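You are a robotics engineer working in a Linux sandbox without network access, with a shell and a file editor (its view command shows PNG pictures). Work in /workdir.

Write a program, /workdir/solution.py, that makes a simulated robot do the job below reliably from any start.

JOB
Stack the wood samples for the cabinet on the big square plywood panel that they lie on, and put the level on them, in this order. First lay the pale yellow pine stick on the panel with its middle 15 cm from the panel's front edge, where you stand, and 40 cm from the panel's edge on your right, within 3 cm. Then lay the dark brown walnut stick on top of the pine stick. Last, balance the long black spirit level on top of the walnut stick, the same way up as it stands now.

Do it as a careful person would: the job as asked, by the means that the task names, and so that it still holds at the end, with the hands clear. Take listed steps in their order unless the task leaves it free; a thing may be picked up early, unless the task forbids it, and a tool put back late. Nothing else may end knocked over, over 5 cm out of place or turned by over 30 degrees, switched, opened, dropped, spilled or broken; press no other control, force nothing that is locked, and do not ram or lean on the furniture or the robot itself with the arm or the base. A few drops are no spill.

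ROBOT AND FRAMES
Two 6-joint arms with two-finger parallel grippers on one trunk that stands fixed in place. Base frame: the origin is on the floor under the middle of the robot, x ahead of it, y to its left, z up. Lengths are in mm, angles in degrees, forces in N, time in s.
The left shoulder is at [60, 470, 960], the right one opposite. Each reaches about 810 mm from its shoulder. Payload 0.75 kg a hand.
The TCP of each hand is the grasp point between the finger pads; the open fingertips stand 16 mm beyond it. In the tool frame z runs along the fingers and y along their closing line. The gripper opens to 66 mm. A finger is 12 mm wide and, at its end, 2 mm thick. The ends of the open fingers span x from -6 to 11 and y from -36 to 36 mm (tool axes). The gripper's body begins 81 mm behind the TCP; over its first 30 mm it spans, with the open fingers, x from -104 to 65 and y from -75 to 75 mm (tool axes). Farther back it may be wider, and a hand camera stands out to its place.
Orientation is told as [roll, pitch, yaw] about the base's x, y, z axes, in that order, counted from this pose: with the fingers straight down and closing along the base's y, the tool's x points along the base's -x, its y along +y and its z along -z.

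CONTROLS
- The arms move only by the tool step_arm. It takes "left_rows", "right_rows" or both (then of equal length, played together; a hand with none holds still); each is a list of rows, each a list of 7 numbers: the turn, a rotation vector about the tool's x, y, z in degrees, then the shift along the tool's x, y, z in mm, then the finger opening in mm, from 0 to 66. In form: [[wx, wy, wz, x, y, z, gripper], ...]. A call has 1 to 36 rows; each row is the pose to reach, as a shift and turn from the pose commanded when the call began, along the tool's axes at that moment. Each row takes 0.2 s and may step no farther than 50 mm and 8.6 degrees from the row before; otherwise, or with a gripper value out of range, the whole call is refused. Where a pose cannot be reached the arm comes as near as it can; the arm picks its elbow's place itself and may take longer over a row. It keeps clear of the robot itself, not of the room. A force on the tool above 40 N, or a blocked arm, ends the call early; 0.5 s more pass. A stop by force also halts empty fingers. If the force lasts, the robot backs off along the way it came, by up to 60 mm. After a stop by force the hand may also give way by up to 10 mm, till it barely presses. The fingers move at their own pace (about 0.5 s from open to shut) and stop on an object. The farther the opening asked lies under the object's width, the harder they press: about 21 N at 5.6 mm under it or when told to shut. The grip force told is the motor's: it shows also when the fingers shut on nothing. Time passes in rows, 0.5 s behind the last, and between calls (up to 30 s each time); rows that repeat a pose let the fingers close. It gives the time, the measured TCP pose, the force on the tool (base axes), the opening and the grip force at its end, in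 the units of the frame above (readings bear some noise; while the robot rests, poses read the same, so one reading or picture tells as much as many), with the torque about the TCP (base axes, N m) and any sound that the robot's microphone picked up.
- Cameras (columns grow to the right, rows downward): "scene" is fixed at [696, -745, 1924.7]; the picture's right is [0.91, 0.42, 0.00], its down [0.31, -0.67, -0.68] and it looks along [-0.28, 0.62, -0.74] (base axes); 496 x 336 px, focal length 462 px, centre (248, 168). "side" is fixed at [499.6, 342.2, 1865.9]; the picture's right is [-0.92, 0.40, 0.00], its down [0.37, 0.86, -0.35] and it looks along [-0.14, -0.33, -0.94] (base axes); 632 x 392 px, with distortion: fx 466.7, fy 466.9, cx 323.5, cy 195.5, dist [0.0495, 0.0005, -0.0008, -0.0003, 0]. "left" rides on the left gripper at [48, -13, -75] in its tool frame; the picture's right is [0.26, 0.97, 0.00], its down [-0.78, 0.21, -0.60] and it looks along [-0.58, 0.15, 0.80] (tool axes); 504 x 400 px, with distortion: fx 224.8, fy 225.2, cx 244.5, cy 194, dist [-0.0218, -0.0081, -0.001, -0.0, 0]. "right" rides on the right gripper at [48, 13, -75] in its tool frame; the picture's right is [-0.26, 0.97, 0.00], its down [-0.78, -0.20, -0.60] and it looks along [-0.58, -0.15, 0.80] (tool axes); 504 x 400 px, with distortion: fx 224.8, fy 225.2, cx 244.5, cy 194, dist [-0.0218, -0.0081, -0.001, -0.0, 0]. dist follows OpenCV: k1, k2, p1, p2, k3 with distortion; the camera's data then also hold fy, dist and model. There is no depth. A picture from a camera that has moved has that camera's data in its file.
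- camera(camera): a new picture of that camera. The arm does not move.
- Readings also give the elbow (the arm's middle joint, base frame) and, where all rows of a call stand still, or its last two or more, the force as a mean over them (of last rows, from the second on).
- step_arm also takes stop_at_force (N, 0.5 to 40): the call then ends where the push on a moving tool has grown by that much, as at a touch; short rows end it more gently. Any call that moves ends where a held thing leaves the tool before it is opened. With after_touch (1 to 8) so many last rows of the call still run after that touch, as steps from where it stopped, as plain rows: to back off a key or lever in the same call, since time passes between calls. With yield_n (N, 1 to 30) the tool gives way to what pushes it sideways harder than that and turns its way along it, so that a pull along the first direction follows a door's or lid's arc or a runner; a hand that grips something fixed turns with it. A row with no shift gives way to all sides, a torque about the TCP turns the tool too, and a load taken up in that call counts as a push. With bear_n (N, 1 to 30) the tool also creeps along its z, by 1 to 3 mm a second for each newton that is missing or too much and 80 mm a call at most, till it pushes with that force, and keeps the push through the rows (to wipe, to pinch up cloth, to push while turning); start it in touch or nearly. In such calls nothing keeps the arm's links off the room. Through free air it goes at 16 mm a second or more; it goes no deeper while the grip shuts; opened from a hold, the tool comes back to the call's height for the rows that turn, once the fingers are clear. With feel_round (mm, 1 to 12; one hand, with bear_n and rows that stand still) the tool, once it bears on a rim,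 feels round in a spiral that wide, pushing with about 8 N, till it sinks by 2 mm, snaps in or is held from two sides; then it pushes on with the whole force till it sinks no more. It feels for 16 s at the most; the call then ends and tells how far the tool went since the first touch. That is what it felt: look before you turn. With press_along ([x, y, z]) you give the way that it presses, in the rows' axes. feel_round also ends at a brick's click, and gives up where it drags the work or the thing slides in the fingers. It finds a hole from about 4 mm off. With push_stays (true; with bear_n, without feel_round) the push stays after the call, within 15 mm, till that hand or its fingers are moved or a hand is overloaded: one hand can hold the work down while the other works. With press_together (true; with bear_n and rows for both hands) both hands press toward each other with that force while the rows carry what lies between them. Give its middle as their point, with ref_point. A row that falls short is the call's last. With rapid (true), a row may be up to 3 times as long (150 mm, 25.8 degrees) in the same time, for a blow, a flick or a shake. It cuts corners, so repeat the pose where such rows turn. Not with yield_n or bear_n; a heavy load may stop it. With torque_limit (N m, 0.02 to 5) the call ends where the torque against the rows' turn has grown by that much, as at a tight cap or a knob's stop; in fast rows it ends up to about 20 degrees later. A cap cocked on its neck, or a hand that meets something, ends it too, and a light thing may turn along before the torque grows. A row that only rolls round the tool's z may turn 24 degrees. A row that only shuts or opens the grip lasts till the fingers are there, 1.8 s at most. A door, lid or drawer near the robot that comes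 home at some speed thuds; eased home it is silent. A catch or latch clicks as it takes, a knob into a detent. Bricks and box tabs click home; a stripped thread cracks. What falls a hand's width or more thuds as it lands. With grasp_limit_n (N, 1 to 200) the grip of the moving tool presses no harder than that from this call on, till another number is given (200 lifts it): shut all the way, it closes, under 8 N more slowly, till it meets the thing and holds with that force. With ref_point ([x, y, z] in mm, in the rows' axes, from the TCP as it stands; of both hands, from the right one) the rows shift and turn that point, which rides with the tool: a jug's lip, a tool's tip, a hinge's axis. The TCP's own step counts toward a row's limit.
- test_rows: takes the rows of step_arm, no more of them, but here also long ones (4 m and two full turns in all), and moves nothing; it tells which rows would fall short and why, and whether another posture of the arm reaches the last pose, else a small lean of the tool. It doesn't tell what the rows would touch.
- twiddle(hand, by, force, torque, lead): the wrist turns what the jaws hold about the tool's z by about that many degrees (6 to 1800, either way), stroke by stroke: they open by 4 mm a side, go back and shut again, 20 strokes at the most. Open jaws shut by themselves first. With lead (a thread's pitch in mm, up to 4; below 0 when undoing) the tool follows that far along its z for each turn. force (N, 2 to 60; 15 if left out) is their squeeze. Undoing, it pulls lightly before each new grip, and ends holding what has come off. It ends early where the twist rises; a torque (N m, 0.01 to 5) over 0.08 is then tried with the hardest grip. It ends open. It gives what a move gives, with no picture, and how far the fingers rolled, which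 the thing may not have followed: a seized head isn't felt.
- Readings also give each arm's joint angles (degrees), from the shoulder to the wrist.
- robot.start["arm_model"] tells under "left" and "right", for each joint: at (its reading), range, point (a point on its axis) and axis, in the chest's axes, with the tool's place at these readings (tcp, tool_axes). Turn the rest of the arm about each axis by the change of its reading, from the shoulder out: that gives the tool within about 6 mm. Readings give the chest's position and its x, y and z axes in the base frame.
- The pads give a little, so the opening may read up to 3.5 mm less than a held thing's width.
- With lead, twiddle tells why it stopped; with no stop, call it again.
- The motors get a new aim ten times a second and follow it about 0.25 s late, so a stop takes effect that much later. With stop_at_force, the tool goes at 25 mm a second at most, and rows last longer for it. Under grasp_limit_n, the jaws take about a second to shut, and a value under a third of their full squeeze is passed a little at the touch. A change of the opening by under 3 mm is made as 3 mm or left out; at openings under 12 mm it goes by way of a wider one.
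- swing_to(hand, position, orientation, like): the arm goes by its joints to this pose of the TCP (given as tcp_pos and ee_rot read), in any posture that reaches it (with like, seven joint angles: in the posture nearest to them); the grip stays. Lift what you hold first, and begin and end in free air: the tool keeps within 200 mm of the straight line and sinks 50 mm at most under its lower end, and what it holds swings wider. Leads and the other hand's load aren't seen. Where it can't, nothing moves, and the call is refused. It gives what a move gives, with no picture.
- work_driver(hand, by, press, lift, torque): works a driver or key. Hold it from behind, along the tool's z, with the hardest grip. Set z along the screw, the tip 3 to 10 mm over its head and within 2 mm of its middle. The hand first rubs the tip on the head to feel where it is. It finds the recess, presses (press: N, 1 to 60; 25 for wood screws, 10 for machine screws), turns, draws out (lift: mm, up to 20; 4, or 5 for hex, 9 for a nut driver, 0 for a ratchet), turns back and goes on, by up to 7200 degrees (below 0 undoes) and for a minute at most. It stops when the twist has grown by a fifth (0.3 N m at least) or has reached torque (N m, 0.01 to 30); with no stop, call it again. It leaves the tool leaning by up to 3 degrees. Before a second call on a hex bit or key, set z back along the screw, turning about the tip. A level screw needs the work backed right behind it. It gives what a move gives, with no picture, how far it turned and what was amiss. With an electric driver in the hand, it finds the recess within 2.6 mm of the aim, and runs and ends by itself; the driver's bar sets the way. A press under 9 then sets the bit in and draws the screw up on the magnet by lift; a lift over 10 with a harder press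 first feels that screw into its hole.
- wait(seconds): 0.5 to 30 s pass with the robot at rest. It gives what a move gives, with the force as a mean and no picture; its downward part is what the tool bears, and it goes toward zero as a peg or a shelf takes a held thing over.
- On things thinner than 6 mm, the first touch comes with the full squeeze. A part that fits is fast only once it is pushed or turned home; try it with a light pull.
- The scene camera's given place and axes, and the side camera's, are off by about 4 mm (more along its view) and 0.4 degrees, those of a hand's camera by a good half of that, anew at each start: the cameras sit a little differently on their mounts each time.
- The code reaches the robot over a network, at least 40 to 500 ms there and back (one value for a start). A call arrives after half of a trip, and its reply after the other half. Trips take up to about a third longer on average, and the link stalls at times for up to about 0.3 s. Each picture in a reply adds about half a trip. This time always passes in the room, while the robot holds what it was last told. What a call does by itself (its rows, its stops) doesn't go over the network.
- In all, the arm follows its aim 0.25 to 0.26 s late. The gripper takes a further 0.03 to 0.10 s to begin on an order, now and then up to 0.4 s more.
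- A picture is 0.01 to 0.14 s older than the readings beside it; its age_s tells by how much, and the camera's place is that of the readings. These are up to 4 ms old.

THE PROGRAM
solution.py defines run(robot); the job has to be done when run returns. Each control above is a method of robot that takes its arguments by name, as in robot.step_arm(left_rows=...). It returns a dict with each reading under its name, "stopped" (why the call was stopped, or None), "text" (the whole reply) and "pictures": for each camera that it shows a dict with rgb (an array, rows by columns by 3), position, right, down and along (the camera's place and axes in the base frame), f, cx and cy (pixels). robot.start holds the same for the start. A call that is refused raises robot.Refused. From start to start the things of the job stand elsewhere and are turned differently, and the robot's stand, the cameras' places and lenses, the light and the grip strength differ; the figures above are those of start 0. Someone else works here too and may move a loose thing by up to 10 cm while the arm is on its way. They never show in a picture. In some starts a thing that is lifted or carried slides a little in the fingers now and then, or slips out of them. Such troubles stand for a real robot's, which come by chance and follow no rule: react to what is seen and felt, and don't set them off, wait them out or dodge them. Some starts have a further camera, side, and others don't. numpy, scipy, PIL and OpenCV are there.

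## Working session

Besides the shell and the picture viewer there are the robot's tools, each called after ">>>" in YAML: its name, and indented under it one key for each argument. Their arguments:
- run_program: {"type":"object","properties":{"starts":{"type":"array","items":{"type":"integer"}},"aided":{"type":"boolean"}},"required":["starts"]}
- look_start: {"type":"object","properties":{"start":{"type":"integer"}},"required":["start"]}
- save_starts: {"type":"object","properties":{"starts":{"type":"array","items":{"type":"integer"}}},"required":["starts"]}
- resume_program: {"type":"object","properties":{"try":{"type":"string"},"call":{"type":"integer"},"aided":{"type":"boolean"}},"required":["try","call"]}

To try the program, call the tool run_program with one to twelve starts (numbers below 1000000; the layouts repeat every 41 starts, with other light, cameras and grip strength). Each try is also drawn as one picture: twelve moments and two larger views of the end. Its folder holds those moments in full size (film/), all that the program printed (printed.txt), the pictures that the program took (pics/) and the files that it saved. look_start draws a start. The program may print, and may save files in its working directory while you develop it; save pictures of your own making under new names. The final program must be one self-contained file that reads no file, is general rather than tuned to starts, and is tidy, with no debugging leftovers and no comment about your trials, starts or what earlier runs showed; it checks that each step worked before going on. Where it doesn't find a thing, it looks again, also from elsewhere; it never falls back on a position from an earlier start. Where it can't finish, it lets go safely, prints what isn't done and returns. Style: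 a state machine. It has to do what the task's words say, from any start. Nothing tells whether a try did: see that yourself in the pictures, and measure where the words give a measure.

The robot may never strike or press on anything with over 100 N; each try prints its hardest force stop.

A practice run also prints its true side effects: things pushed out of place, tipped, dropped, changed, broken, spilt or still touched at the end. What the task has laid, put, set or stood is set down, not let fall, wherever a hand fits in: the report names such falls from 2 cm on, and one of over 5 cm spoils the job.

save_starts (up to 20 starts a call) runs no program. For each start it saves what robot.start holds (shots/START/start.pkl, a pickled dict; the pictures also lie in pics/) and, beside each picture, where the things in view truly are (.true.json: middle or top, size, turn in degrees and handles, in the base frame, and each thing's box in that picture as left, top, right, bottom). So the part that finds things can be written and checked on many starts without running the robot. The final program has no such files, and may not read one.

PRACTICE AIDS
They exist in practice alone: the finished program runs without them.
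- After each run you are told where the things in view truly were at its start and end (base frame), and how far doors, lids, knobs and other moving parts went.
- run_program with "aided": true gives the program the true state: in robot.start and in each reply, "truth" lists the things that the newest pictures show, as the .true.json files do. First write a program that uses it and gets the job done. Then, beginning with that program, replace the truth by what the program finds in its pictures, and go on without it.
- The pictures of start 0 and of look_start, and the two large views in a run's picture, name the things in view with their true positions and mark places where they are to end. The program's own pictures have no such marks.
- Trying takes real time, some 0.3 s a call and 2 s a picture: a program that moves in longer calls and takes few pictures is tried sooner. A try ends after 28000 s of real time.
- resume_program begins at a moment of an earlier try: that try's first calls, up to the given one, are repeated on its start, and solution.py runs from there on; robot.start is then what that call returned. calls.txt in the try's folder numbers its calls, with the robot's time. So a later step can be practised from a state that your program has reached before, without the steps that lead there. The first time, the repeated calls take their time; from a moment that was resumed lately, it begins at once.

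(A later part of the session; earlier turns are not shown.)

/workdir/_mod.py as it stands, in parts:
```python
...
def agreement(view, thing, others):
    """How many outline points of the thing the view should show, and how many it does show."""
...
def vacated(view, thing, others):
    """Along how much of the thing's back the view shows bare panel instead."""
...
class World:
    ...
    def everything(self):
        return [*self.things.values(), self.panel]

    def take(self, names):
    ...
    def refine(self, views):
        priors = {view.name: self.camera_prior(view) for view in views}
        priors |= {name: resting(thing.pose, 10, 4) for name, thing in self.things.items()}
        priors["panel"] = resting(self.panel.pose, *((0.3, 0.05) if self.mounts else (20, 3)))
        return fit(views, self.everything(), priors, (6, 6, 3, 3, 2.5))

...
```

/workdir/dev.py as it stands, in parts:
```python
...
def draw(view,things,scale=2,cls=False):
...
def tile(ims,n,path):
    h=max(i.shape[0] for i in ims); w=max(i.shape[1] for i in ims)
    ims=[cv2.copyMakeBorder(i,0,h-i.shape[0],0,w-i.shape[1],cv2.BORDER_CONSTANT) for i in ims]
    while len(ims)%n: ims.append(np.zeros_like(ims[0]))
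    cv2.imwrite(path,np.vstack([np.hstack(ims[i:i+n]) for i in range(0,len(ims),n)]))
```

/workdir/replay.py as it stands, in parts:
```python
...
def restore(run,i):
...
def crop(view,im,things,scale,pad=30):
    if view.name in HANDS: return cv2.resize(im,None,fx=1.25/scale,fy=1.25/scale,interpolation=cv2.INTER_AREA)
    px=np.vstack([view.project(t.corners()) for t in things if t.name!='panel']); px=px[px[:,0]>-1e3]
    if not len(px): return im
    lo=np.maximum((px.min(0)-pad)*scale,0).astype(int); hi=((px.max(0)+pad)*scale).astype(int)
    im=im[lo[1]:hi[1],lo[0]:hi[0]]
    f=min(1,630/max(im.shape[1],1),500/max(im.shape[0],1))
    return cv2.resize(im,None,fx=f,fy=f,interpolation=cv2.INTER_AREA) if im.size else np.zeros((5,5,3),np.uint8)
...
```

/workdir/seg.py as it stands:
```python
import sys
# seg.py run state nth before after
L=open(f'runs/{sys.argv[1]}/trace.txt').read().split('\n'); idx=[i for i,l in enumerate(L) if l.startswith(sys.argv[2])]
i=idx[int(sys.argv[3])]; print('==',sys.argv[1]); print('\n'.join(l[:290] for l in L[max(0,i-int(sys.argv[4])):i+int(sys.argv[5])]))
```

```bash
cd /workdir && python seg.py 011_start10 UPSET 0 16 24 | cut -c1-280; python seg.py 011_start17 UPSET 0 16 10 | cut -c1-280
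```

```text
== 011_start10
   #117 t151 l n6 g54 [506.8, 53.3, 955.3] [1.0, -33.1, -61.6] F [4.3, -3.1, 6.2] w 53.7 0.0   
   #118 t153 l n4 g0 [506.2, 52.2, 955.0] [1.1, -33.0, -61.8] F [-7.4, 4.8, 3.1] w 23.6 32.8   
CARRY [-36.7 123.5 -77.1   0.0  -0.0   9.7]
   #119 t155 l n9 g0 [504.9, 53.6, 1046.6] [0.6, -31.2, -61.7] F [-20.9, 17.7, -15.2] w 23.6 33.0   
   #120 t157 l n3 g0 [507.1, 51.8, 1059.8] [1.0, -32.6, -61.7] F [-19.7, 16.1, -15.7] w 23.6 33.5   
 LOOK[17] 0.5s [] err [-5.2  2.5  6.6 -2.2  0.4  1.1] sd [1.1 1.2 0.8 0.1 0.4 0.3] l(515,36,1063|-60.1) w(404,-33,994|110.0) p(403,-33,955|-70.1)  TRUTH p(406,-32,955|-70.0 t0.0) w(406,-33,993|110.0 t0.0) l(508,51,1060|120.0 t1.0)
      off [-27.9 127.9  30.5  -0.4  -0.5   9.9] in hand [-4.4 -3.3 -5.6 -0.2  0.2 -0.0]
   #124 t159 l n5 g0 [452.1, 12.3, 1042.3] [0.5, -30.7, -67.0] F [20.0, -18.7, -0.3] w 23.6 33.0   
   #125 t160 l n4 g0 [396.5, -18.0, 1061.4] [2.0, -31.8, -72.1] F [20.3, -26.0, 3.8] w 23.6 33.1   
LINE_UP [ 1.1 -2.7 31.6  0.7  0.1  0.1]
 LOOK[18] 0.5s [] err [-5.9  1.5  5.3 -2.1  0.7  0.8] sd [1.5 2.8 1.9 0.4 0.4 0.2] l(403,-40,1062|-69.9) w(405,-33,994|110.1) p(404,-33,955|-70.2)  TRUTH p(406,-32,955|-70.0 t0.0) w(406,-33,993|110.0 t0.0) l(397,-19,1061|110.0 t1.0)
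      off [ 6.0 -4.1 29.8 -0.2  0.2  0.0] in hand [-9.4 -3.9 -5.0  0.6  0.4 -0.4]
   #129 t163 l n3 g0 [395.8, -12.6, 1047.4] [2.1, -31.9, -72.1] F [18.6, -25.1, 2.8] w 23.6 33.2   
   #130 t164 l n2 g0 [397.1, -10.8, 1047.0] [2.1, -31.9, -72.2] F [18.7, -25.3, 3.5] w 23.6 32.5   
 LOOK[19] 0.7s ['level'] err [-5.9  1.5  5.3 -2.1  0.7  0.8] sd [1.5 2.8 1.9 0.4 0.4 0.2] l(406,-37,1047|-70.0) w(404,-34,994|110.1) p(405,-33,955|-70.4)  TRUTH p(406,-32,955|-70.0 t0.0) w(406,-33,993|110.0 t0.0) l(397,-12,1047|110.0 t1.0)
      off [ 3.7 -0.0 15.2 -1.0  0.3 -0.1] in hand [-9.4 -3.9 -5.0  0.6  0.4 -0.4]
UPSET the level was not where it had been
RECOVER [ 3.7 -0.0 15.2 -1.0  0.3 -0.1]
   #134 t166 l n3 g0 [396.0, -9.6, 1065.3] [2.0, -31.9, -72.5] F [-3.5, 2.1, -13.8] w 23.6 32.8   
   #135 t168 l n6 g0 [450.4, 33.2, 1066.6] [2.3, -32.3, -66.9] F [13.1, -13.5, -1.6] w 23.6 33.0   
   #136 t169 l n5 g0 [491.2, 71.2, 1075.6] [2.6, -33.2, -62.3] F [-13.0, 9.9, -14.8] w 23.6 32.7   
SET_DOWN [ -3.4  -0.4 121.4  -0.1  -1.0   0.0]
   #137 t170 l n3 g0 [491.9, 70.7, 1077.9] [2.8, -33.6, -62.4] F [-18.2, 14.1, -12.6] w 23.6 32.9   
   #138 t172 l n3 g0 [494.1, 68.9, 1078.3] [2.9, -33.9, -62.4] F [-17.4, 14.2, -10.8] w 23.6 32.7   
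   #139 t173 l n3 g0 [495.1, 67.5, 1079.4] [3.2, -34.5, -62.5] F [3.0, -2.8, 2.5] w 23.6 32.7   
   #140 t174 l n3 g0 [494.9, 67.8, 1071.0] [2.9, -34.0, -62.2] F [10.0, -7.0, 4.3] w 23.6 33.2   
   #141 t175 l n3 g0 [494.2, 68.6, 1062.3] [2.7, -33.5, -62.1] F [12.6, -9.7, 4.2] w 23.6 33.1   
   #142 t176 l n3 g0 [494.1, 68.6, 1057.0] [2.6, -33.3, -62.0] F [14.4, -11.7, 3.9] w 23.6 32.4   
   #143 t178 l n3 g0 [493.6, 68.1, 1051.5] [2.6, -33.2, -61.9] F [15.3, -10.9, 4.2] w 23.6 32.5   
   #144 t179 l n3 g0 [493.3, 67.8, 1049.0] [2.5, -33.2, -62.1] F [14.5, -12.2, 4.1] w 23.6 32.9   
   #145 t180 l n3 g0 [493.4, 67.9, 1046.3] [2.5, -33.2, -62.0] F [15.1, -11.4, 2.7] w 23.6 32.9   
   #146 t181 l n3 g0 [493.3, 67.8, 1043.0] [2.5, -33.2, -62.0] F [14.1, -11.4, 3.3] w 23.6 32.4   
   #147 t182 l n3 g0 [493.1, 68.0, 1038.8] [2.5, -33.1, -62.0] F [15.5, -12.3, 2.9] w 23.6 33.0   
   #148 t184 l n3 g0 [492.7, 67.6, 1035.4] [2.5, -33.2, -62.1] F [14.3, -12.8, 1.7] w 23.6 32.6   
   #149 t185 l n3 g0 [492.9, 67.6, 1033.1] [2.6, -33.2, -62.3] F [12.6, -11.1, 2.4] w 23.6 33.4   
   #150 t186 l n3 g0 [493.3, 68.0, 1029.9] [2.6, -33.3, -62.4] F [13.5, -11.9, 3.2] w 23.6 33.0   
   #151 t187 l n3 g0 [493.6, 68.3, 1026.6] [2.6, -33.3, -62.4] F [12.9, -11.9, 2.3] w 23.6 33.1   
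   #152 t188 l n3 g0 [493.3, 69.3, 1021.6] [2.6, -33.2, -62.3] F [13.3, -11.9, 3.1] w 23.6 33.4   
   #153 t190 l n3 g0 [493.6, 69.2, 1020.1] [2.7, -33.4, -62.2] F [12.5, -10.8, 2.5] w 23.6 33.2   
   #154 t191 l n3 g0 [494.3, 69.0, 1018.3] [2.7, -33.5, -62.2] F [12.1, -9.4, 1.8] w 23.6 33.1   
== 011_start17
   #94 t133 r n2 g54 [640.8, -360.7, 1002.9] [-29.3, -0.4, 94.8] F [-11.0, -1.7, -1.3] w 54.2 0.0   
 LOOK[12] 0.4s [] err [ 2.4 -1.5 -4.5 -0.5  0.9 -0.6] sd [2.0 1.4 1.4 0.2 0.6 0.3] l(652,-156,955|93.9) w(460,-79,994|40.2) p(461,-79,955|40.7)  TRUTH p(458,-79,955|41.0 t0.0) w(458,-78,993|40.0 t0.0) l(649,-155,955|94.0 t0.0)
GRASP 
   #96 t135 r n4 g54 [653.3, -358.7, 978.6] [-28.8, -0.5, 94.6] F [-22.8, -4.7, -4.7] w 54.2 0.1   
   #97 t137 r n4 g54 [658.5, -362.1, 969.6] [-28.6, -0.3, 94.6] F [-22.8, -3.1, -4.1] w 54.2 0.1   
   #98 t138 r n4 g0 [660.9, -362.0, 974.3] [-29.5, 0.0, 94.9] F [0.2, 0.4, 6.1] w 23.7 33.3   
DRAG [160.9 -44.0   1.3 -28.3  -4.7  19.1]
   #99 t140 r n6 g0 [636.7, -381.6, 974.6] [-24.9, -0.5, 91.8] F [22.2, 6.1, 8.8] w 23.7 33.0   
   #100 t142 r n6 g0 [602.3, -413.5, 974.5] [-18.3, -0.6, 87.0] F [21.4, 5.6, 11.6] w 23.7 33.4   
   #101 t144 r n6 g0 [572.7, -444.5, 973.8] [-12.2, -0.7, 83.2] F [10.4, 3.0, 8.6] w 23.7 33.0   
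   #102 t146 r n6 g0 [543.7, -469.1, 972.7] [-7.1, -0.7, 79.5] F [21.6, 3.4, 14.9] w 23.7 32.6   
   #103 t148 r n6 g0 [513.9, -496.5, 971.2] [-1.0, -0.7, 75.4] F [21.3, 3.0, 14.2] w 23.7 32.9   
SET_DOWN [ 2.6 -0.2 -2.0 -0.3 -0.3 -0.2]
   #104 t149 r n3 g0 [513.1, -497.1, 971.1] [-1.2, -0.7, 75.3] F [20.7, 2.8, 19.4] w 23.7 33.2   
RELEASE [ 1.8  0.1 -2.1 -0.5 -0.3 -0.3]
   #105 t151 r n4 g54 [512.9, -496.8, 971.5] [-1.2, -0.7, 75.3] F [-3.9, -0.1, -1.7] w 53.8 0.0  ["row 1 (row 1: the arm can't take that pose from this posture; short by 0.0 mm and 3.0 degrees)"] 
UPSET the right arm stopped: right hand out of reach, approached as far as the arm can
RECOVER 
   #106 t152 r n4 g54 [512.9, -496.8, 971.6] [-1.2, -0.7, 75.3] F [-4.5, -0.6, -1.4] w 53.8 0.0   
SURVEY 
   #107 t155 r n8 g54 [508.8, -502.7, 1046.4] [0.1, -0.5, 75.3] F [-3.7, 0.8, -9.4] w 53.8 0.1   
   #108 t156 r n4 g54 [510.4, -497.2, 1086.5] [-1.9, -0.8, 75.3] F [-13.6, 0.1, -11.5] w 53.8 0.1   
   #109 t159 r n11 g54 [216.8, -601.6, 1152.1] [0.8, -2.0, 0.6] F [8.7, -6.2, 9.1] w 53.8 0.0   
 SURVEY[13] 0.9s corner True goal [458.8 -80.6] l(568,-295,955|75.3) w(461,-79,994|40.2) p(461,-79,955|40.7)  TRUTH p(458,-79,955|41.0 t0.0) w(458,-78,993|40.0 t0.0) l(565,-295,955|75.0 t0.0)
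PLAN 
 PLAN 1.2s
```

```bash
cd /workdir && grep -n "SURVEY\[" runs/011_start8/trace.txt | cut -c1-250 | head -14; python seg.py 011_start8 DRAG 1 18 18 | cut -c1-280
```

```text
6: SURVEY[0] 3.1s corner True goal [502.2  72.6] l(684,178,955|76.6) w(457,-105,948|148.0) p(492,145,955|-0.4)  TRUTH p(495,142,955|0.0 t0.0) w(461,-108,947|-32.0 t0.0) l(687,176,955|77.0 t0.0)
52: SURVEY[6] 8.1s corner True goal [502.2  72.5] w(457,-105,948|148.0) p(504,72,955|-39.3)  TRUTH p(507,68,955|-39.0 t0.0) w(461,-108,947|-32.0 t0.0) l(687,176,955|77.0 t0.0)
55: SURVEY[7] 6.7s corner True goal [502.3  72.5] w(457,-105,948|148.0) p(504,72,955|-39.3) l(684,178,955|76.6)  TRUTH p(507,68,955|-39.0 t0.0) w(461,-108,947|-32.0 t0.0) l(687,176,955|77.0 t0.0)
94: SURVEY[10] 0.9s corner True goal [502.2  72.5] w(391,-47,948|104.5) p(504,72,955|-39.4) l(684,178,955|76.6)  TRUTH p(507,68,955|-39.0 t0.0) w(394,-50,947|-75.0 t0.0) l(687,176,955|77.0 t0.0)
148: SURVEY[16] 0.5s corner True goal [502.2  72.5] w(506,72,994|-38.4) p(505,74,955|-39.0) l(684,178,955|76.6)  TRUTH p(507,68,955|-39.0 t0.0) w(509,70,993|-38.0 t0.0) l(687,176,955|77.0 t0.0)
187: SURVEY[19] 0.7s corner True goal [502.2  72.5] w(501,73,994|-41.3) p(499,68,955|-45.0) l(507,136,955|-54.5)  TRUTH p(501,64,955|-43.0 t0.0) w(502,69,993|-41.0 t0.0) l(510,133,955|126.0 t0.0)
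238: SURVEY[25] 0.6s corner True goal [502.2  72.5] w(429,-2,947|-45.0) p(498,67,955|-44.0) l(506,136,955|-54.4)  TRUTH p(501,63,955|-44.0 t0.0) w(432,-5,947|-45.0 t0.0) l(510,133,955|126.0 t0.0)
266: SURVEY[28] 0.8s corner True goal [502.2  72.5] w(429,-2,947|-45.0) p(498,67,955|-44.3) l(531,298,955|-30.5)  TRUTH p(501,63,955|-44.0 t0.0) w(432,-5,947|-45.0 t0.0) l(534,296,955|150.0 t0.0)
317: SURVEY[34] 0.7s corner True goal [502.2  72.5] w(500,67,994|-44.3) l(531,298,955|-30.5)  TRUTH p(501,63,955|-44.0 t0.0) w(503,65,993|-44.0 t0.0) l(534,296,955|150.0 t0.0)
320: SURVEY[35] 8.1s corner True goal [502.2  72.5] w(500,67,994|-44.3) l(531,298,955|-30.5) p(504,71,955|-44.6)  TRUTH p(501,63,955|-44.0 t0.0) w(503,65,993|-44.0 t0.0) l(534,296,955|150.0 t0.0)
364: SURVEY[41] 10.1s corner True goal [502.2  72.5] l(498,65,1032|-44.7) p(497,71,955|-44.1)  TRUTH p(501,63,955|-44.0 t0.0) w(503,65,993|-44.0 t0.0) l(501,62,1031|135.0 t0.0)
367: SURVEY[42] 3.0s corner True goal [502.2  72.5] l(498,65,1032|-44.7) p(500,70,955|-43.9)  TRUTH p(501,63,955|-44.0 t0.0) w(503,65,993|-44.0 t0.0) l(501,62,1031|135.0 t0.0)
371: SURVEY[43] 7.1s corner True goal [502.1  72.5] l(498,65,1032|-44.7) p(501,66,986|-44.0)  TRUTH p(501,63,955|-44.0 t0.0) w(503,65,993|-44.0 t0.0) l(501,62,1031|135.0 t0.0)
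375: SURVEY[44] 7.4s corner True goal [502.2  72.4] l(498,65,1032|-44.7)  TRUTH p(501,63,955|-44.0 t0.0) w(503,65,993|-44.0 t0.0) l(501,62,1031|135.0 t0.0)
== 011_start8
   #123 t229 l n9 g62 [215.9, 599.3, 1146.6] [0.1, -4.3, -1.2] F [-4.4, -5.8, -11.1] w 62.3 0.1   
 SURVEY[16] 0.5s corner True goal [502.2  72.5] w(506,72,994|-38.4) p(505,74,955|-39.0) l(684,178,955|76.6)  TRUTH p(507,68,955|-39.0 t0.0) w(509,70,993|-38.0 t0.0) l(687,176,955|77.0 t0.0)
PLAN 
 PLAN 0.9s
    level L drag s-118 p0 r41 o54/54 (683,178,-103)->(535,150,-45) z0 c2.7
    level L lift s-36 p34 r0 o54/54 (535,150,-45)->(506,72,-38) z103 c1.5
APPROACH 
   #126 t235 l n12 g54 [473.8, 431.4, 1104.5] [26.1, 0.0, -60.5] F [-12.8, 3.4, -7.0] w 54.2 0.0   
   #127 t238 l n11 g54 [663.0, 299.7, 1020.2] [44.6, 2.1, -105.1] F [3.4, -1.8, 7.4] w 54.2 0.0   
 LOOK[17] 0.6s [] err [ 1.4 13.8  0.2 -2.2  1.7  1.5] sd [2.3 2.7 1.8 0.3 0.4 0.4] w(506,72,994|-38.3) p(504,74,955|-38.7) l(684,178,955|-103.4)  TRUTH p(507,68,955|-39.0 t0.0) w(509,70,993|-38.0 t0.0) l(687,176,955|77.0 t0.0)
   #131 t243 l n4 g54 [677.9, 288.0, 988.6] [41.9, 2.5, -104.8] F [-23.5, 7.7, -5.0] w 54.2 0.2   
   #132 t244 l n2 g54 [678.7, 287.4, 992.6] [41.9, 2.5, -104.8] F [-23.0, 7.2, -4.8] w 54.2 0.1   
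 LOOK[18] 0.3s [] err [ 1.1 16.8  0.4 -2.3  1.5  1.7] sd [2.1 2.7 1.4 0.2 0.4 0.4] w(506,72,994|-38.4) p(503,75,955|-38.7) l(684,177,955|-103.3)  TRUTH p(507,68,955|-39.0 t0.0) w(509,70,993|-38.0 t0.0) l(687,176,955|77.0 t0.0)
   #134 t247 l n2 g54 [678.1, 279.4, 992.5] [41.9, 2.6, -105.1] F [-22.1, 7.9, -4.5] w 54.2 0.1   
GRASP 
   #135 t248 l n4 g54 [693.1, 275.9, 970.6] [41.5, 2.6, -105.1] F [-22.8, 6.3, -1.8] w 54.2 0.0   
   #136 t250 l n4 g54 [705.1, 275.7, 964.0] [42.2, 2.4, -104.7] F [-26.1, 6.8, -2.2] w 54.2 0.0   
   #137 t253 l n4 g0 [706.7, 276.1, 966.1] [42.7, 3.0, -105.1] F [-1.5, 0.0, 3.6] w 24.8 27.8   
DRAG [ 89.3 125.8   2.6  38.1 -21.3 -56.1]
   #138 t255 l n6 g0 [688.1, 274.8, 967.2] [39.7, 3.8, -100.2] F [23.9, -5.3, 7.8] w 24.8 28.0   
   #139 t257 l n6 g0 [656.5, 263.5, 968.7] [35.0, 2.5, -93.7] F [21.0, -5.2, 8.2] w 24.1 28.2   
   #140 t260 l n6 g0 [631.5, 258.0, 969.3] [31.3, 2.8, -88.2] F [12.4, -2.5, 7.4] w 24.1 28.4   
   #141 t262 l n6 g0 [608.0, 252.7, 969.5] [27.8, 2.2, -82.7] F [21.1, -5.9, 12.1] w 24.1 28.2   
   #142 t264 l n6 g0 [583.8, 247.5, 969.6] [23.7, 2.1, -76.6] F [15.6, -1.6, 13.3] w 24.5 27.9   
   #143 t266 l n6 g0 [557.0, 239.7, 969.6] [19.9, 1.5, -70.8] F [17.6, -4.0, 16.2] w 24.8 27.7   
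   #144 t268 l n6 g0 [528.6, 231.1, 968.9] [15.2, 0.7, -65.1] F [22.3, -9.3, 21.9] w 24.8 27.6   
   #145 t270 l n5 g0 [510.4, 226.0, 968.4] [12.3, 0.5, -60.9] F [21.1, -10.5, 23.6] w 25.2 28.0   
   #146 t272 l n5 g0 [492.4, 225.2, 967.4] [8.8, 0.6, -56.1] F [19.9, -9.4, 24.0] w 25.5 27.6   
   #147 t274 l n5 g0 [470.2, 218.5, 966.2] [5.7, 0.6, -50.9] F [20.1, -9.4, 25.7] w 25.9 27.9   
   #148 t276 l n5 g0 [450.4, 217.6, 965.0] [2.7, 0.6, -46.5] F [20.9, -10.6, 26.8] w 26.2 27.5   
SET_DOWN [ 0.0  0.9 -0.4  0.1 -0.4  0.1]
   #149 t278 l n3 g0 [450.2, 217.6, 964.9] [2.7, 0.4, -46.4] F [19.9, -9.0, 30.8] w 26.2 28.7   
RELEASE [-0.1  1.0 -0.1  0.1 -0.6  0.3]
   #150 t280 l n4 g54 [444.3, 217.9, 947.8] [1.6, 2.6, -43.9] F [6.3, -2.2, 11.4] w 53.5 0.1   
   #151 t283 l n7 g54 [439.9, 218.6, 973.0] [1.0, 5.0, -43.8] F [-9.7, 7.8, -6.6] w 54.2 0.0   
   #152 t284 l n4 g54 [444.3, 215.9, 983.3] [1.3, 3.8, -43.8] F [-2.5, 2.4, -7.9] w 54.2 0.0   
```

```bash
cd /workdir && grep -n -A4 " PLAN" runs/011_start16/trace.txt | grep -v "#\|APPROACH\|--\|LOOK" | cut -c1-130 | head -36;  grep -n "SURVEY\[" runs/011_start16/trace.txt | cut -c1-250 | head -8; python replay.py 011_start10 17,19 nocls
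```

```text
8: PLAN 11.1s
9-    level L drag s-206 p18 r0 o54/54 (580,-26,-35)->(570,100,-30) z0 c1.0
10-    level L drag s-206 p0 r0 o54/54 (570,100,-30)->(395,50,-90) z0 c1.1
11-    pine L drag s-55 p34 r0 o66/66 (578,217,0)->(465,0,-90) z0 c1.6
12-    pine R lift s-18 p34 r0 o66/66 (465,0,89)->(509,-31,50) z26 c1.9
44: PLAN 3.8s
45-    level L drag s-206 p0 r0 o54/54 (568,102,-30)->(395,50,-90) z0 c1.1
46-    pine L drag s-55 p34 r0 o66/66 (578,217,0)->(465,0,-90) z0 c1.6
47-    pine R lift s-18 p34 r0 o66/66 (465,0,89)->(509,-31,50) z26 c1.9
48-    walnut R lift s-18 p34 r0 o62/62 (494,-234,6)->(509,-31,50) z72 c1.6
77: PLAN 1.4s
78-    pine L drag s-55 p34 r0 o66/66 (578,217,0)->(465,0,-90) z0 c1.6
79-    pine R lift s-18 p34 r0 o57/66 (465,0,89)->(509,-31,59) z26 c2.3
80-    walnut R lift s-18 p34 r0 o62/62 (493,-234,6)->(509,-31,59) z72 c1.7
81-    level R lift s-18 p34 r0 o54/54 (397,49,91)->(509,-31,59) z103 c2.0
117: PLAN 1.5s
118-    pine R lift s-36 p34 r0 o57/66 (467,-2,91)->(509,-31,59) z26 c2.3
119-    walnut R lift s-18 p34 r0 o62/62 (494,-234,6)->(509,-31,59) z72 c1.7
120-    level R lift s-18 p34 r0 o54/54 (397,49,91)->(509,-31,59) z103 c2.0
174: PLAN 0.8s
175-    walnut R lift s-18 p34 r0 o62/62 (494,-234,6)->(512,-27,58) z72 c1.7
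176-    level R lift s-18 p34 r0 o54/54 (397,49,91)->(512,-27,58) z103 c2.1
214: PLAN 1.2s
215-    walnut R lift s-36 p34 r0 o62/62 (513,-22,58)->(512,-26,58) z26 c1.6
216-    level R lift s-18 p34 r0 o54/54 (397,49,91)->(512,-26,58) z103 c2.1
255: PLAN 1.9s
256-    walnut R lift s-36 p34 r0 o62/62 (512,-24,57)->(512,-26,58) z26 c1.5
257-    level R lift s-18 p34 r0 o54/54 (397,49,91)->(512,-26,58) z103 c2.1
302: PLAN 1.9s
303-    level R drag s-206 p0 r0 o54/54 (397,49,91)->(395,50,90) z0 c0.9
304-    level R lift s-36 p34 r0 o54/54 (395,50,90)->(515,-24,58) z103 c2.0
333: PLAN 1.2s
334-    level L drag s-206 p0 r0 o54/54 (397,49,-88)->(395,50,-90) z0 c0.9
335-    level R lift s-36 p34 r0 o54/54 (395,50,89)->(515,-24,58) z103 c2.0
359: PLAN 1.8s
360-    level L drag s-206 p0 r0 o54/54 (398,49,-88)->(395,50,-90) z0 c0.9
6: SURVEY[0] 2.6s corner True goal [509.5 -31.7] l(580,-27,955|144.7) w(494,-234,947|6.5) p(578,218,955|0.1)  TRUTH p(574,220,955|0.0 t0.0) w(490,-233,947|6.0 t0.0) l(576,-25,955|145.0 t0.0)
42: SURVEY[3] 1.0s corner True goal [509.5 -31.7] l(569,103,955|-30.4) w(494,-234,947|6.5) p(578,218,955|-0.1)  TRUTH p(574,220,955|0.0 t0.0) w(490,-233,947|6.0 t0.0) l(565,104,955|150.0 t0.0)
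75: SURVEY[6] 0.9s corner True goal [509.6 -31.7] l(398,49,955|-88.6) w(494,-234,947|6.5) p(579,218,955|0.2)  TRUTH p(574,220,955|0.0 t0.0) w(490,-233,947|6.0 t0.0) l(394,50,955|91.0 t0.0)
115: SURVEY[9] 1.1s corner True goal [509.6 -31.7] l(398,49,955|-88.6) w(494,-234,947|6.5) p(467,-3,955|-89.0)  TRUTH p(463,-2,955|-89.0 t0.0) w(490,-233,947|6.0 t0.0) l(394,50,955|91.0 t0.0)
172: SURVEY[14] 0.5s corner True goal [509.6 -31.7] l(398,49,955|-88.6) w(494,-234,947|6.5) p(513,-27,955|58.6)  TRUTH p(508,-26,955|239.0 t0.0) w(490,-233,947|6.0 t0.0) l(394,50,955|91.0 t0.0)
212: SURVEY[20] 6.3s corner True goal [509.6 -31.7] l(398,49,955|-88.6) w(513,-22,994|58.8) p(512,-27,955|58.4)  TRUTH p(508,-26,955|239.0 t0.0) w(509,-21,993|59.0 t0.0) l(394,50,955|91.0 t0.0)
253: SURVEY[25] 1.0s corner True goal [509.6 -31.7] l(398,49,955|-88.6) w(513,-25,994|57.6) p(513,-27,955|58.7)  TRUTH p(508,-26,955|239.0 t0.0) w(509,-24,993|58.0 t0.0) l(394,50,955|91.0 t0.0)
300: SURVEY[31] 1.1s corner True goal [509.6 -31.7] l(398,49,955|-88.6) w(515,-25,994|58.7) p(513,-27,955|58.6)  TRUTH p(508,-26,955|239.0 t0.0) w(511,-23,993|58.0 t0.0) l(394,50,955|91.0 t0.0)
17 look [] {'level': (array([ 515.1,   36.5, 1062.5]), -60.1), 'walnut': (array([404.3, -33.4, 993.5]), 110.0), 'pine': (array([403.5, -32.9, 955. ]), -70.1)}
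    level [('left', [72.0, 44.0], np.float64(0.0)), ('scene', [26.0, 21.0], np.float64(0.0)), ('side', [24.0, 21.0], np.float64(8.0))]
    walnut [('left', [38.0, 38.0], np.float64(0.0)), ('scene', [34.0, 34.0], np.float64(0.0)), ('side', [28.0, 28.0], np.float64(0.0))]
    pine [('left', [25.0, 25.0], np.float64(0.0)), ('scene', [9.0, 7.0], np.float64(0.0)), ('side', [7.0, 7.0], np.float64(0.0))]
19 look ['level'] {'level': (array([ 405.7,  -37. , 1047.2]), -70.0), 'walnut': (array([404.5, -33.5, 993.5]), 110.1), 'pine': (array([404.5, -32.7, 955. ]), -70.4)}
    level [('left', [68.0, 41.0], np.float64(0.0)), ('scene', [29.0, 17.0], np.float64(0.0)), ('side', [31.0, 21.0], np.float64(16.0))]
    walnut [('left', [25.0, 25.0], np.float64(0.0)), ('scene', [13.0, 13.0], np.float64(0.0)), ('side', [9.0, 9.0], np.float64(0.0))]
    pine [('left', [0.0, 0.0], np.float64(0.0)), ('scene', [13.0, 7.0], np.float64(0.0)), ('side', [7.0, 7.0], np.float64(0.0))]
```

View /workdir/v/a.png

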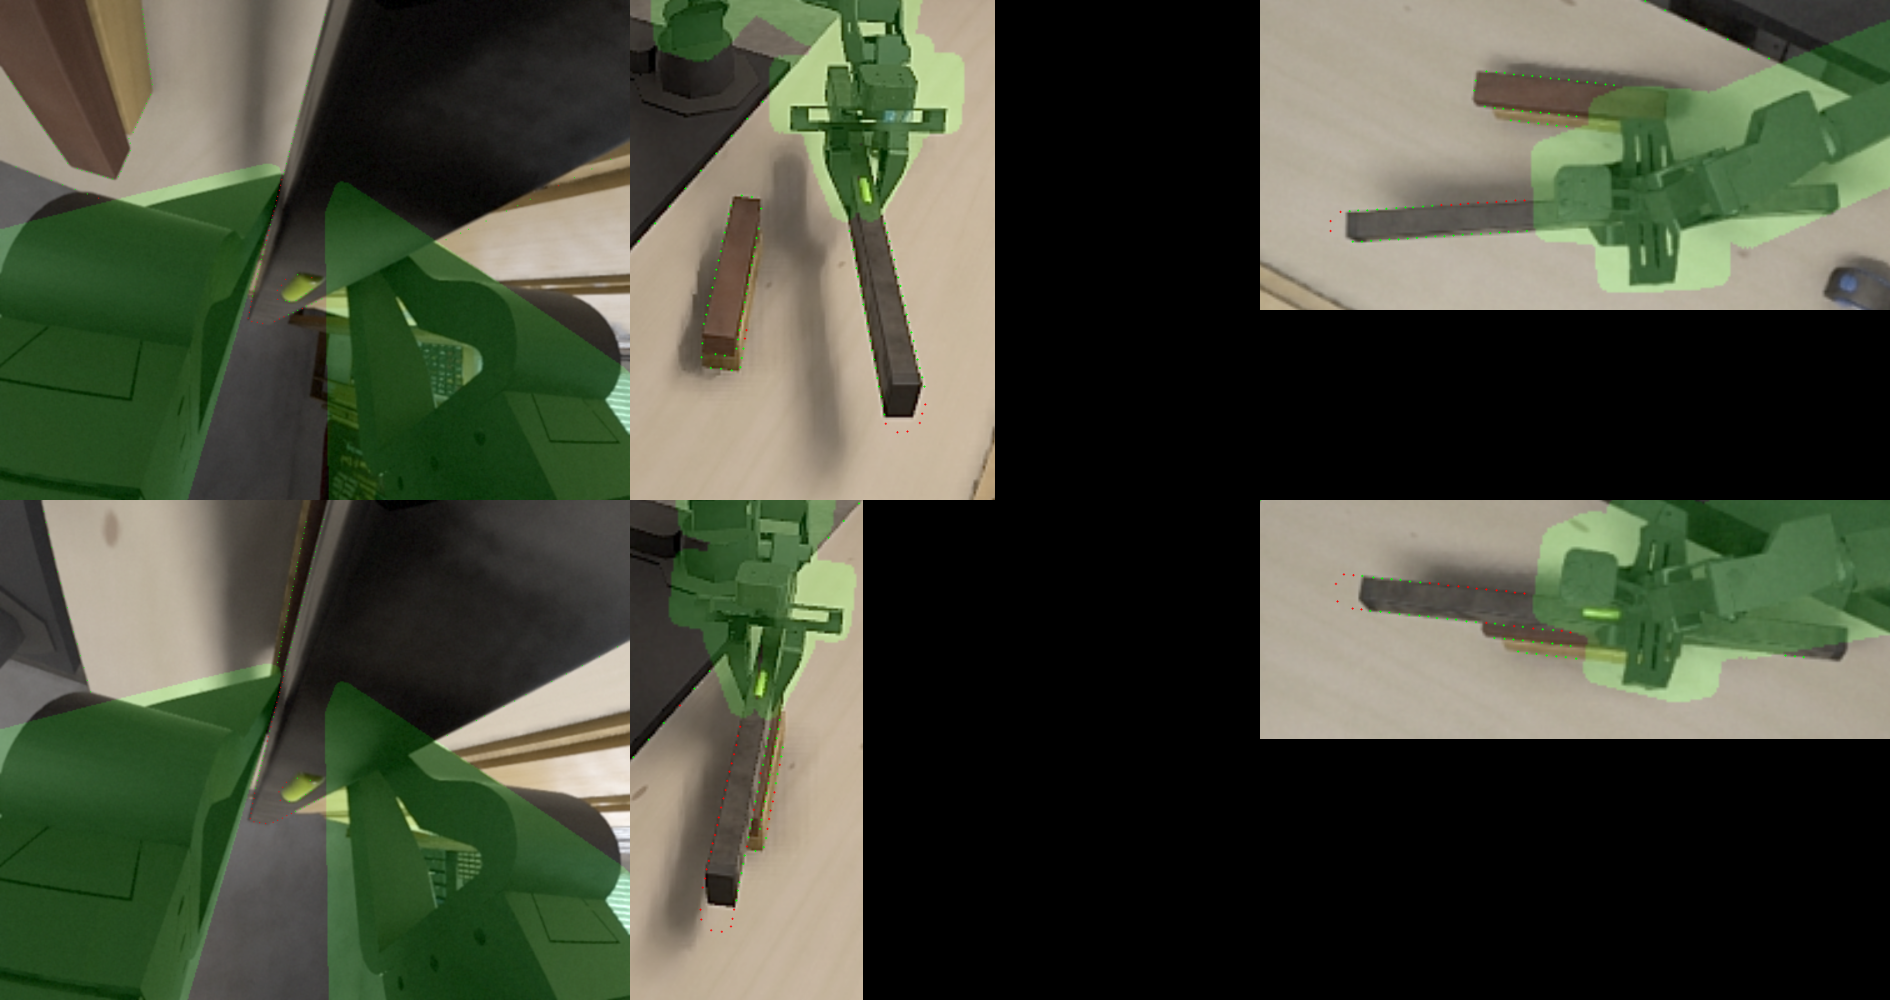

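```bash
cd /workdir && python seg.py 011_start10 UPSET 0 32 -12 | cut -c1-290; python seg.py 011_start10 RELEASE 4 36 1 | cut -c1-290 | grep -v " n3 g0"; python seg.py 011_start12 RELEASE 3 40 1 | cut -c1-290 | grep -v " n3 g0"
```

```text
== 011_start10
   #103 t133 l n6 g54 [393.6, 232.6, 1069.6] [1.1, -15.2, -61.0] F [0.8, 0.1, -8.3] w 53.7 0.2   
   #104 t136 l n12 g54 [214.3, 601.1, 1151.6] [1.1, -2.3, -0.5] F [-4.9, -5.8, -9.1] w 53.7 0.0   
 SURVEY[14] 0.7s corner True goal [404.3 -33.0] l(505,48,955|-59.7) w(405,-34,994|110.2) p(404,-33,955|-70.5)  TRUTH p(406,-32,955|-70.0 t0.0) w(406,-33,993|110.0 t0.0) l(505,50,955|120.0 t0.0)
PLAN 
 PLAN 1.0s
    level L lift s-18 p34 r0 o54/54 (504,48,-59)->(404,-33,-69) z103 c1.6
APPROACH 
   #107 t140 l n10 g54 [369.9, 304.7, 1109.2] [2.2, -18.1, -35.0] F [-6.9, 5.5, -4.4] w 53.7 0.1   
   #108 t143 l n10 g54 [498.8, 62.9, 1038.9] [2.4, -31.7, -61.9] F [6.5, -6.4, 7.5] w 53.7 0.0   
 LOOK[15] 0.7s [] err [-5.3  3.7  4.8 -2.3  0.8  1.0] sd [1.1 1.1 1.1 0.4 0.4 0.2] l(506,46,955|-59.7) w(405,-34,994|110.3) p(403,-32,955|-70.6)  TRUTH p(406,-32,955|-70.0 t0.0) w(406,-33,993|110.0 t0.0) l(505,50,955|120.0 t0.0)
   #112 t146 l n4 g54 [502.8, 57.7, 1003.6] [2.4, -32.7, -62.0] F [1.7, -4.0, 7.4] w 53.7 0.0   
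 LOOK[16] 0.4s [] err [-7.1  6.2  9.0 -1.4  0.2  1.2] sd [1.3 1.4 0.8 0.3 0.4 0.3] l(508,44,955|-60.0) w(405,-34,994|110.3) p(400,-33,955|-70.3)  TRUTH p(406,-32,955|-70.0 t0.0) w(406,-33,993|110.0 t0.0) l(505,50,955|120.0 t0.0)
   #114 t147 l n3 g54 [505.3, 53.9, 990.2] [0.6, -32.5, -61.6] F [-19.4, 15.2, -5.0] w 53.7 0.0   
   #115 t148 l n2 g54 [507.9, 54.4, 993.0] [1.2, -32.6, -61.5] F [-16.5, 15.0, -5.3] w 53.7 0.0   
GRASP 
   #116 t150 l n4 g54 [509.6, 50.3, 977.0] [1.3, -33.8, -61.9] F [2.8, -2.2, 6.4] w 53.7 0.0   
   #117 t151 l n6 g54 [506.8, 53.3, 955.3] [1.0, -33.1, -61.6] F [4.3, -3.1, 6.2] w 53.7 0.0   
   #118 t153 l n4 g0 [506.2, 52.2, 955.0] [1.1, -33.0, -61.8] F [-7.4, 4.8, 3.1] w 23.6 32.8   
CARRY [-36.7 123.5 -77.1   0.0  -0.0   9.7]
   #119 t155 l n9 g0 [504.9, 53.6, 1046.6] [0.6, -31.2, -61.7] F [-20.9, 17.7, -15.2] w 23.6 33.0   
== 011_start10
   #185 t232 l n8 g54 [219.7, 596.8, 1144.7] [1.3, -1.5, -0.6] F [-6.2, -6.2, -10.4] w 53.7 0.0   
 SURVEY[20] 0.5s corner True goal [404.2 -32.9] l(498,66,955|-59.0) w(405,-34,994|110.2) p(404,-33,955|-70.5)  TRUTH p(406,-32,955|-70.0 t0.0) w(406,-33,993|110.0 t0.0) l(498,67,955|121.0 t0.0)
PLAN 
 PLAN 0.7s
    level L lift s-18 p34 r0 o54/54 (497,65,-58)->(404,-33,-69) z103 c1.6
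APPROACH 
   #188 t236 l n10 g54 [385.8, 293.7, 1103.5] [2.3, -19.0, -36.5] F [-9.9, 5.6, -7.4] w 53.7 0.0   
   #189 t238 l n9 g54 [495.3, 75.5, 1038.9] [2.5, -32.9, -61.4] F [3.0, -2.6, 7.4] w 53.7 0.0   
 LOOK[21] 0.4s [] err [-6.6  4.0  6.4 -1.8  0.2  1.1] sd [1.1 1.2 1.0 0.4 0.4 0.2] l(499,64,955|-59.0) w(405,-34,994|110.3) p(403,-32,955|-70.5)  TRUTH p(406,-32,955|-70.0 t0.0) w(406,-33,993|110.0 t0.0) l(498,67,955|121.0 t0.0)
   #193 t241 l n4 g54 [496.2, 73.9, 997.7] [1.3, -32.8, -61.0] F [2.8, -2.2, 6.5] w 53.7 0.0   
 LOOK[22] 0.2s [] err [-8.3  7.2  9.8 -0.9 -0.3  1.3] sd [1.4 1.5 0.7 0.3 0.4 0.3] l(502,61,955|-59.4) w(405,-34,994|110.3) p(401,-33,955|-70.0)  TRUTH p(406,-32,955|-70.0 t0.0) w(406,-33,993|110.0 t0.0) l(498,67,955|121.0 t0.0)
   #195 t242 l n2 g54 [499.9, 72.3, 988.2] [0.0, -32.4, -60.4] F [-17.3, 13.3, -4.1] w 53.7 0.0   
   #196 t243 l n2 g54 [501.1, 70.7, 993.8] [0.2, -32.9, -60.9] F [-9.9, 8.2, -1.2] w 53.7 0.1   
GRASP 
   #197 t245 l n4 g54 [504.3, 68.1, 974.8] [0.4, -33.9, -60.6] F [3.7, -1.9, 6.8] w 53.7 0.1   
   #198 t246 l n5 g54 [500.7, 67.6, 955.3] [0.2, -33.3, -60.9] F [3.4, -1.7, 6.0] w 53.7 0.1   
   #199 t248 l n4 g0 [500.0, 66.6, 954.5] [0.2, -33.3, -60.9] F [-2.2, 2.6, 4.1] w 23.8 33.0   
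CARRY [-55.4 121.7 -77.1  -0.0  -0.0  10.2]
   #200 t250 l n9 g0 [499.1, 67.2, 1031.7] [-1.1, -30.4, -60.3] F [-8.2, 7.2, -14.2] w 23.6 32.9   
   #202 t253 l n2 g0 [500.5, 66.0, 1065.3] [0.2, -33.6, -60.7] F [19.0, -13.5, 0.3] w 23.6 32.9   
 LOOK[23] 0.4s [] err [-5.7  2.5  7.2 -2.2  0.3  1.2] sd [1.1 1.2 0.8 0.1 0.3 0.3] l(507,53,1069|-58.9) w(404,-33,994|110.1) p(404,-33,955|-69.9)  TRUTH p(406,-32,955|-70.0 t0.0) w(406,-33,993|110.0 t0.0) l(500,68,1066|121.0 t2.0)
      off [-46.0 126.4  37.2  -0.9  -1.8  10.9] in hand [-2.0 -3.4 -5.8 -0.1  0.5 -0.4]
   #206 t255 l n5 g0 [442.9, 17.8, 1065.3] [1.6, -32.7, -67.8] F [22.3, -23.0, 3.1] w 23.6 32.9   
   #207 t256 l n4 g0 [396.3, -16.8, 1068.9] [2.0, -32.2, -72.6] F [-7.4, 10.9, -13.0] w 23.6 33.1   
LINE_UP [-2.7 -2.8 40.2  0.8 -0.7  0.0]
 LOOK[24] 0.4s [] err [-7.2  4.6  5.9 -2.3  0.3  0.9] sd [1.4 2.5 2.0 0.3 0.4 0.2] l(399,-29,1067|-70.3) w(405,-34,994|110.2) p(404,-33,955|-70.0)  TRUTH p(406,-32,955|-70.0 t0.0) w(406,-33,993|110.0 t0.0) l(396,-16,1066|110.0 t0.0)
      off [-6.0 -3.9 35.2  0.1 -1.0 -0.5] in hand [-1.7 -4.4 -1.7  0.6  0.8 -0.2]
   #211 t258 l n4 g0 [400.3, -20.0, 1063.9] [2.4, -32.2, -72.4] F [-15.2, 18.3, -11.4] w 23.6 32.9   
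   #213 t261 l n2 g0 [402.3, -21.2, 1051.3] [2.0, -31.3, -71.9] F [3.3, -3.5, 2.4] w 23.6 32.9   
 LOOK[25] 0.7s [] err [-7.1  4.3  5.4 -2.2  0.3  0.9] sd [1.4 2.7 1.9 0.4 0.4 0.2] l(407,-39,1049|-69.7) w(405,-34,994|110.2) p(404,-33,955|-70.2)  TRUTH p(406,-32,955|-70.0 t0.0) w(406,-33,993|110.0 t0.0) l(402,-20,1048|110.0 t1.0)
      off [ 5.7  0.6 16.6 -0.6  0.1  0.2] in hand [-7.2 -4.6 -1.5  1.4  0.6 -0.2]
SET_DOWN [ 5.7  0.6 16.6 -0.6  0.1  0.2]
RELEASE [ 3.1  0.6 -1.1 -1.0  0.8  0.3]
== 011_start12
 SURVEY[14] 1.0s corner True goal [452.9  16.0] l(530,-100,955|75.1) w(447,20,993|80.8) p(450,14,955|-99.6)  TRUTH p(452,17,955|261.0 t0.0) w(448,22,993|81.0 t0.0) l(532,-96,955|-105.0 t0.0)
PLAN 
 PLAN 1.1s
    level R lift s-36 p34 r0 o54/54 (530,-99,75)->(446,19,80) z102 c1.8
APPROACH 
   #101 t147 r n10 g54 [396.1, -317.3, 1116.8] [-2.2, -22.3, 47.3] F [-9.9, -5.1, -6.7] w 53.6 0.0   
   #102 t149 r n9 g54 [525.8, -122.0, 1044.2] [-3.2, -34.3, 78.7] F [8.1, 4.3, 5.9] w 53.6 0.0   
 LOOK[15] 0.7s [] err [ -3.3 -11.6  -3.4  -0.7   3.2  -1.0] sd [0.5 0.8 0.6 0.2 0.3 0.2] l(532,-95,955|74.9) w(446,19,993|80.4) p(449,14,955|-99.7)  TRUTH p(452,17,955|261.0 t0.0) w(448,22,993|81.0 t0.0) l(532,-96,955|-105.0 t0.0)
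   #106 t152 r n4 g54 [525.4, -117.7, 1001.8] [-3.1, -35.3, 77.9] F [13.8, 6.6, 4.2] w 53.6 0.1   
   #107 t154 r n2 g54 [525.0, -117.6, 1001.5] [-3.1, -35.1, 77.8] F [-3.8, -2.5, -7.0] w 53.6 0.0   
   #108 t155 r n2 g54 [525.7, -117.6, 1002.9] [-2.9, -35.2, 77.0] F [14.9, 7.5, 0.9] w 53.6 0.0   
   #109 t156 r n2 g54 [525.5, -117.9, 1003.6] [-3.2, -34.9, 77.4] F [2.3, 1.3, -9.1] w 53.6 0.0   
 LOOK[16] 0.2s [] err [ -3.3 -13.6  -2.9  -0.5   3.2  -1.0] sd [1.1 1.2 0.7 0.2 0.3 0.3] l(534,-92,955|74.7) w(445,19,993|80.0) p(449,12,955|-99.7)  TRUTH p(452,17,955|261.0 t0.0) w(448,22,993|81.0 t0.0) l(532,-96,955|-105.0 t0.0)
   #111 t157 r n2 g54 [526.9, -113.3, 1015.6] [-4.5, -35.8, 78.6] F [-4.5, -3.1, -7.2] w 53.6 0.0   
   #112 t158 r n2 g54 [526.4, -112.6, 1016.0] [-4.4, -36.0, 78.6] F [-3.6, -2.6, -2.4] w 53.6 0.1   
   #113 t159 r n2 g54 [527.2, -113.0, 1017.4] [-4.4, -35.9, 78.2] F [-5.7, -4.3, 0.5] w 53.6 0.1   
GRASP 
   #114 t161 r n5 g54 [528.0, -112.7, 986.0] [-3.8, -35.3, 77.9] F [1.5, 0.3, 5.9] w 53.6 0.0   
   #115 t163 r n5 g54 [528.1, -112.7, 967.0] [-3.9, -35.1, 78.0] F [3.3, 0.8, 6.9] w 53.6 0.0   
   #116 t164 r n4 g0 [528.2, -112.6, 965.1] [-3.8, -35.3, 77.8] F [-2.1, -1.6, 4.4] w 23.8 33.2   
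CARRY [ -94.0 -107.8  -76.9   -0.2    0.0   -5.4]
   #117 t167 r n9 g0 [527.1, -113.6, 1065.4] [-2.8, -34.3, 77.3] F [-23.2, -13.2, -13.8] w 23.8 33.5   
   #118 t168 r n2 g0 [528.0, -113.2, 1068.5] [-3.3, -34.6, 77.6] F [-19.3, -10.4, -11.0] w 23.8 33.4   
 LOOK[17] 0.4s [] err [ -2.5 -10.0  -3.3  -0.9   3.0  -0.6] sd [0.7 0.9 0.7 0.2 0.2 0.2] l(537,-84,1058|75.1) w(447,19,993|80.5) p(449,12,955|-99.5)  TRUTH p(452,17,955|261.0 t0.0) w(448,22,993|81.0 t0.0) l(534,-98,1057|-105.0 t1.0)
      off [ -86.6 -106.2   26.2    0.5    0.7   -5.4] in hand [-4.8  0.9 -3.5 -0.4  0.4  0.1]
   #122 t171 r n5 g0 [484.4, -51.9, 1058.3] [-3.2, -34.3, 80.5] F [19.2, 13.7, 4.2] w 23.8 32.8   
   #123 t173 r n4 g0 [440.4, -12.7, 1062.0] [-3.3, -33.8, 83.2] F [2.1, 1.0, -9.5] w 23.8 32.6   
LINE_UP [-2.0  1.2 19.4  0.5  1.2  0.1]
 LOOK[18] 0.4s [] err [ -1.8 -10.4  -6.1  -0.9   2.8  -0.9] sd [1.0 3.3 1.0 0.3 0.3 0.3] l(448,24,1048|80.4) w(446,20,993|80.7) p(450,14,955|-99.6)  TRUTH p(452,17,955|261.0 t0.0) w(448,22,993|81.0 t0.0) l(446,0,1050|-99.0 t2.0)
      off [ 4.3 -1.2 16.5  0.9  1.3 -0.3] in hand [-11.6   1.0  -3.4  -1.0   0.3   0.1]
SET_DOWN [ 4.3 -1.2 16.5  0.9  1.3 -0.3]
RELEASE [ 0.3  0.8 -0.9 -0.2 -0.8 -0.7]
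```

```bash
cd /workdir && cat > t9.py <<'EOF'
from replay import *
run=sys.argv[1]; ims=[]
for i in map(int,sys.argv[2].split(',')):
    w,go,T,name=restore(run,i); old=dict(w.things)
    views=w.take(w.body.fixed_cameras); w.refine(views)
    for nme,t in w.things.items(): print(i,nme,t.middle,[(v.name,agreement(v,t,w.everything()).round().tolist(),float(vacated(v,t,w.everything()))) for v in views])
    for c in (False,True): ims+=[crop(v,draw(v,w.everything(),4,c),list(w.things.values()),4,12) for v in views]
tile(ims,4,'v/a.png')
EOF
python t9.py 011_start8 6,34,41
```

```text
6 level [683.7 178.4 955. ] [('scene', [55.0, 55.0], 0.0), ('side', [103.0, 81.0], 14.0)]
6 walnut [ 457.5 -105.3  947.5] [('scene', [36.0, 36.0], 0.0), ('side', [55.0, 55.0], 0.0)]
6 pine [504.3  71.7 955. ] [('scene', [31.0, 20.0], 0.0), ('side', [50.0, 45.0], 0.0)]
34 walnut [500.4  67.3 993.6] [('scene', [35.0, 24.0], 0.0), ('side', [59.0, 36.0], 0.0)]
34 pine [498.2  67.8 955. ] [('scene', [13.0, 6.0], 0.0), ('side', [21.0, 18.0], 0.0)]
34 level [531.1 298.2 955. ] [('scene', [53.0, 50.0], 0.0), ('side', [103.0, 84.0], 0.0)]
41 walnut [498.   63.  993.5] [('scene', [15.0, 11.0], 0.0), ('side', [27.0, 2.0], 0.0)]
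41 level [ 498.3   64.7 1032. ] [('scene', [62.0, 55.0], 0.0), ('side', [108.0, 90.0], 0.0)]
41 pine [497.5  70.9 955.1] [('scene', [0.0, 0.0], 0.0), ('side', [0.0, 0.0], 0.0)]
```

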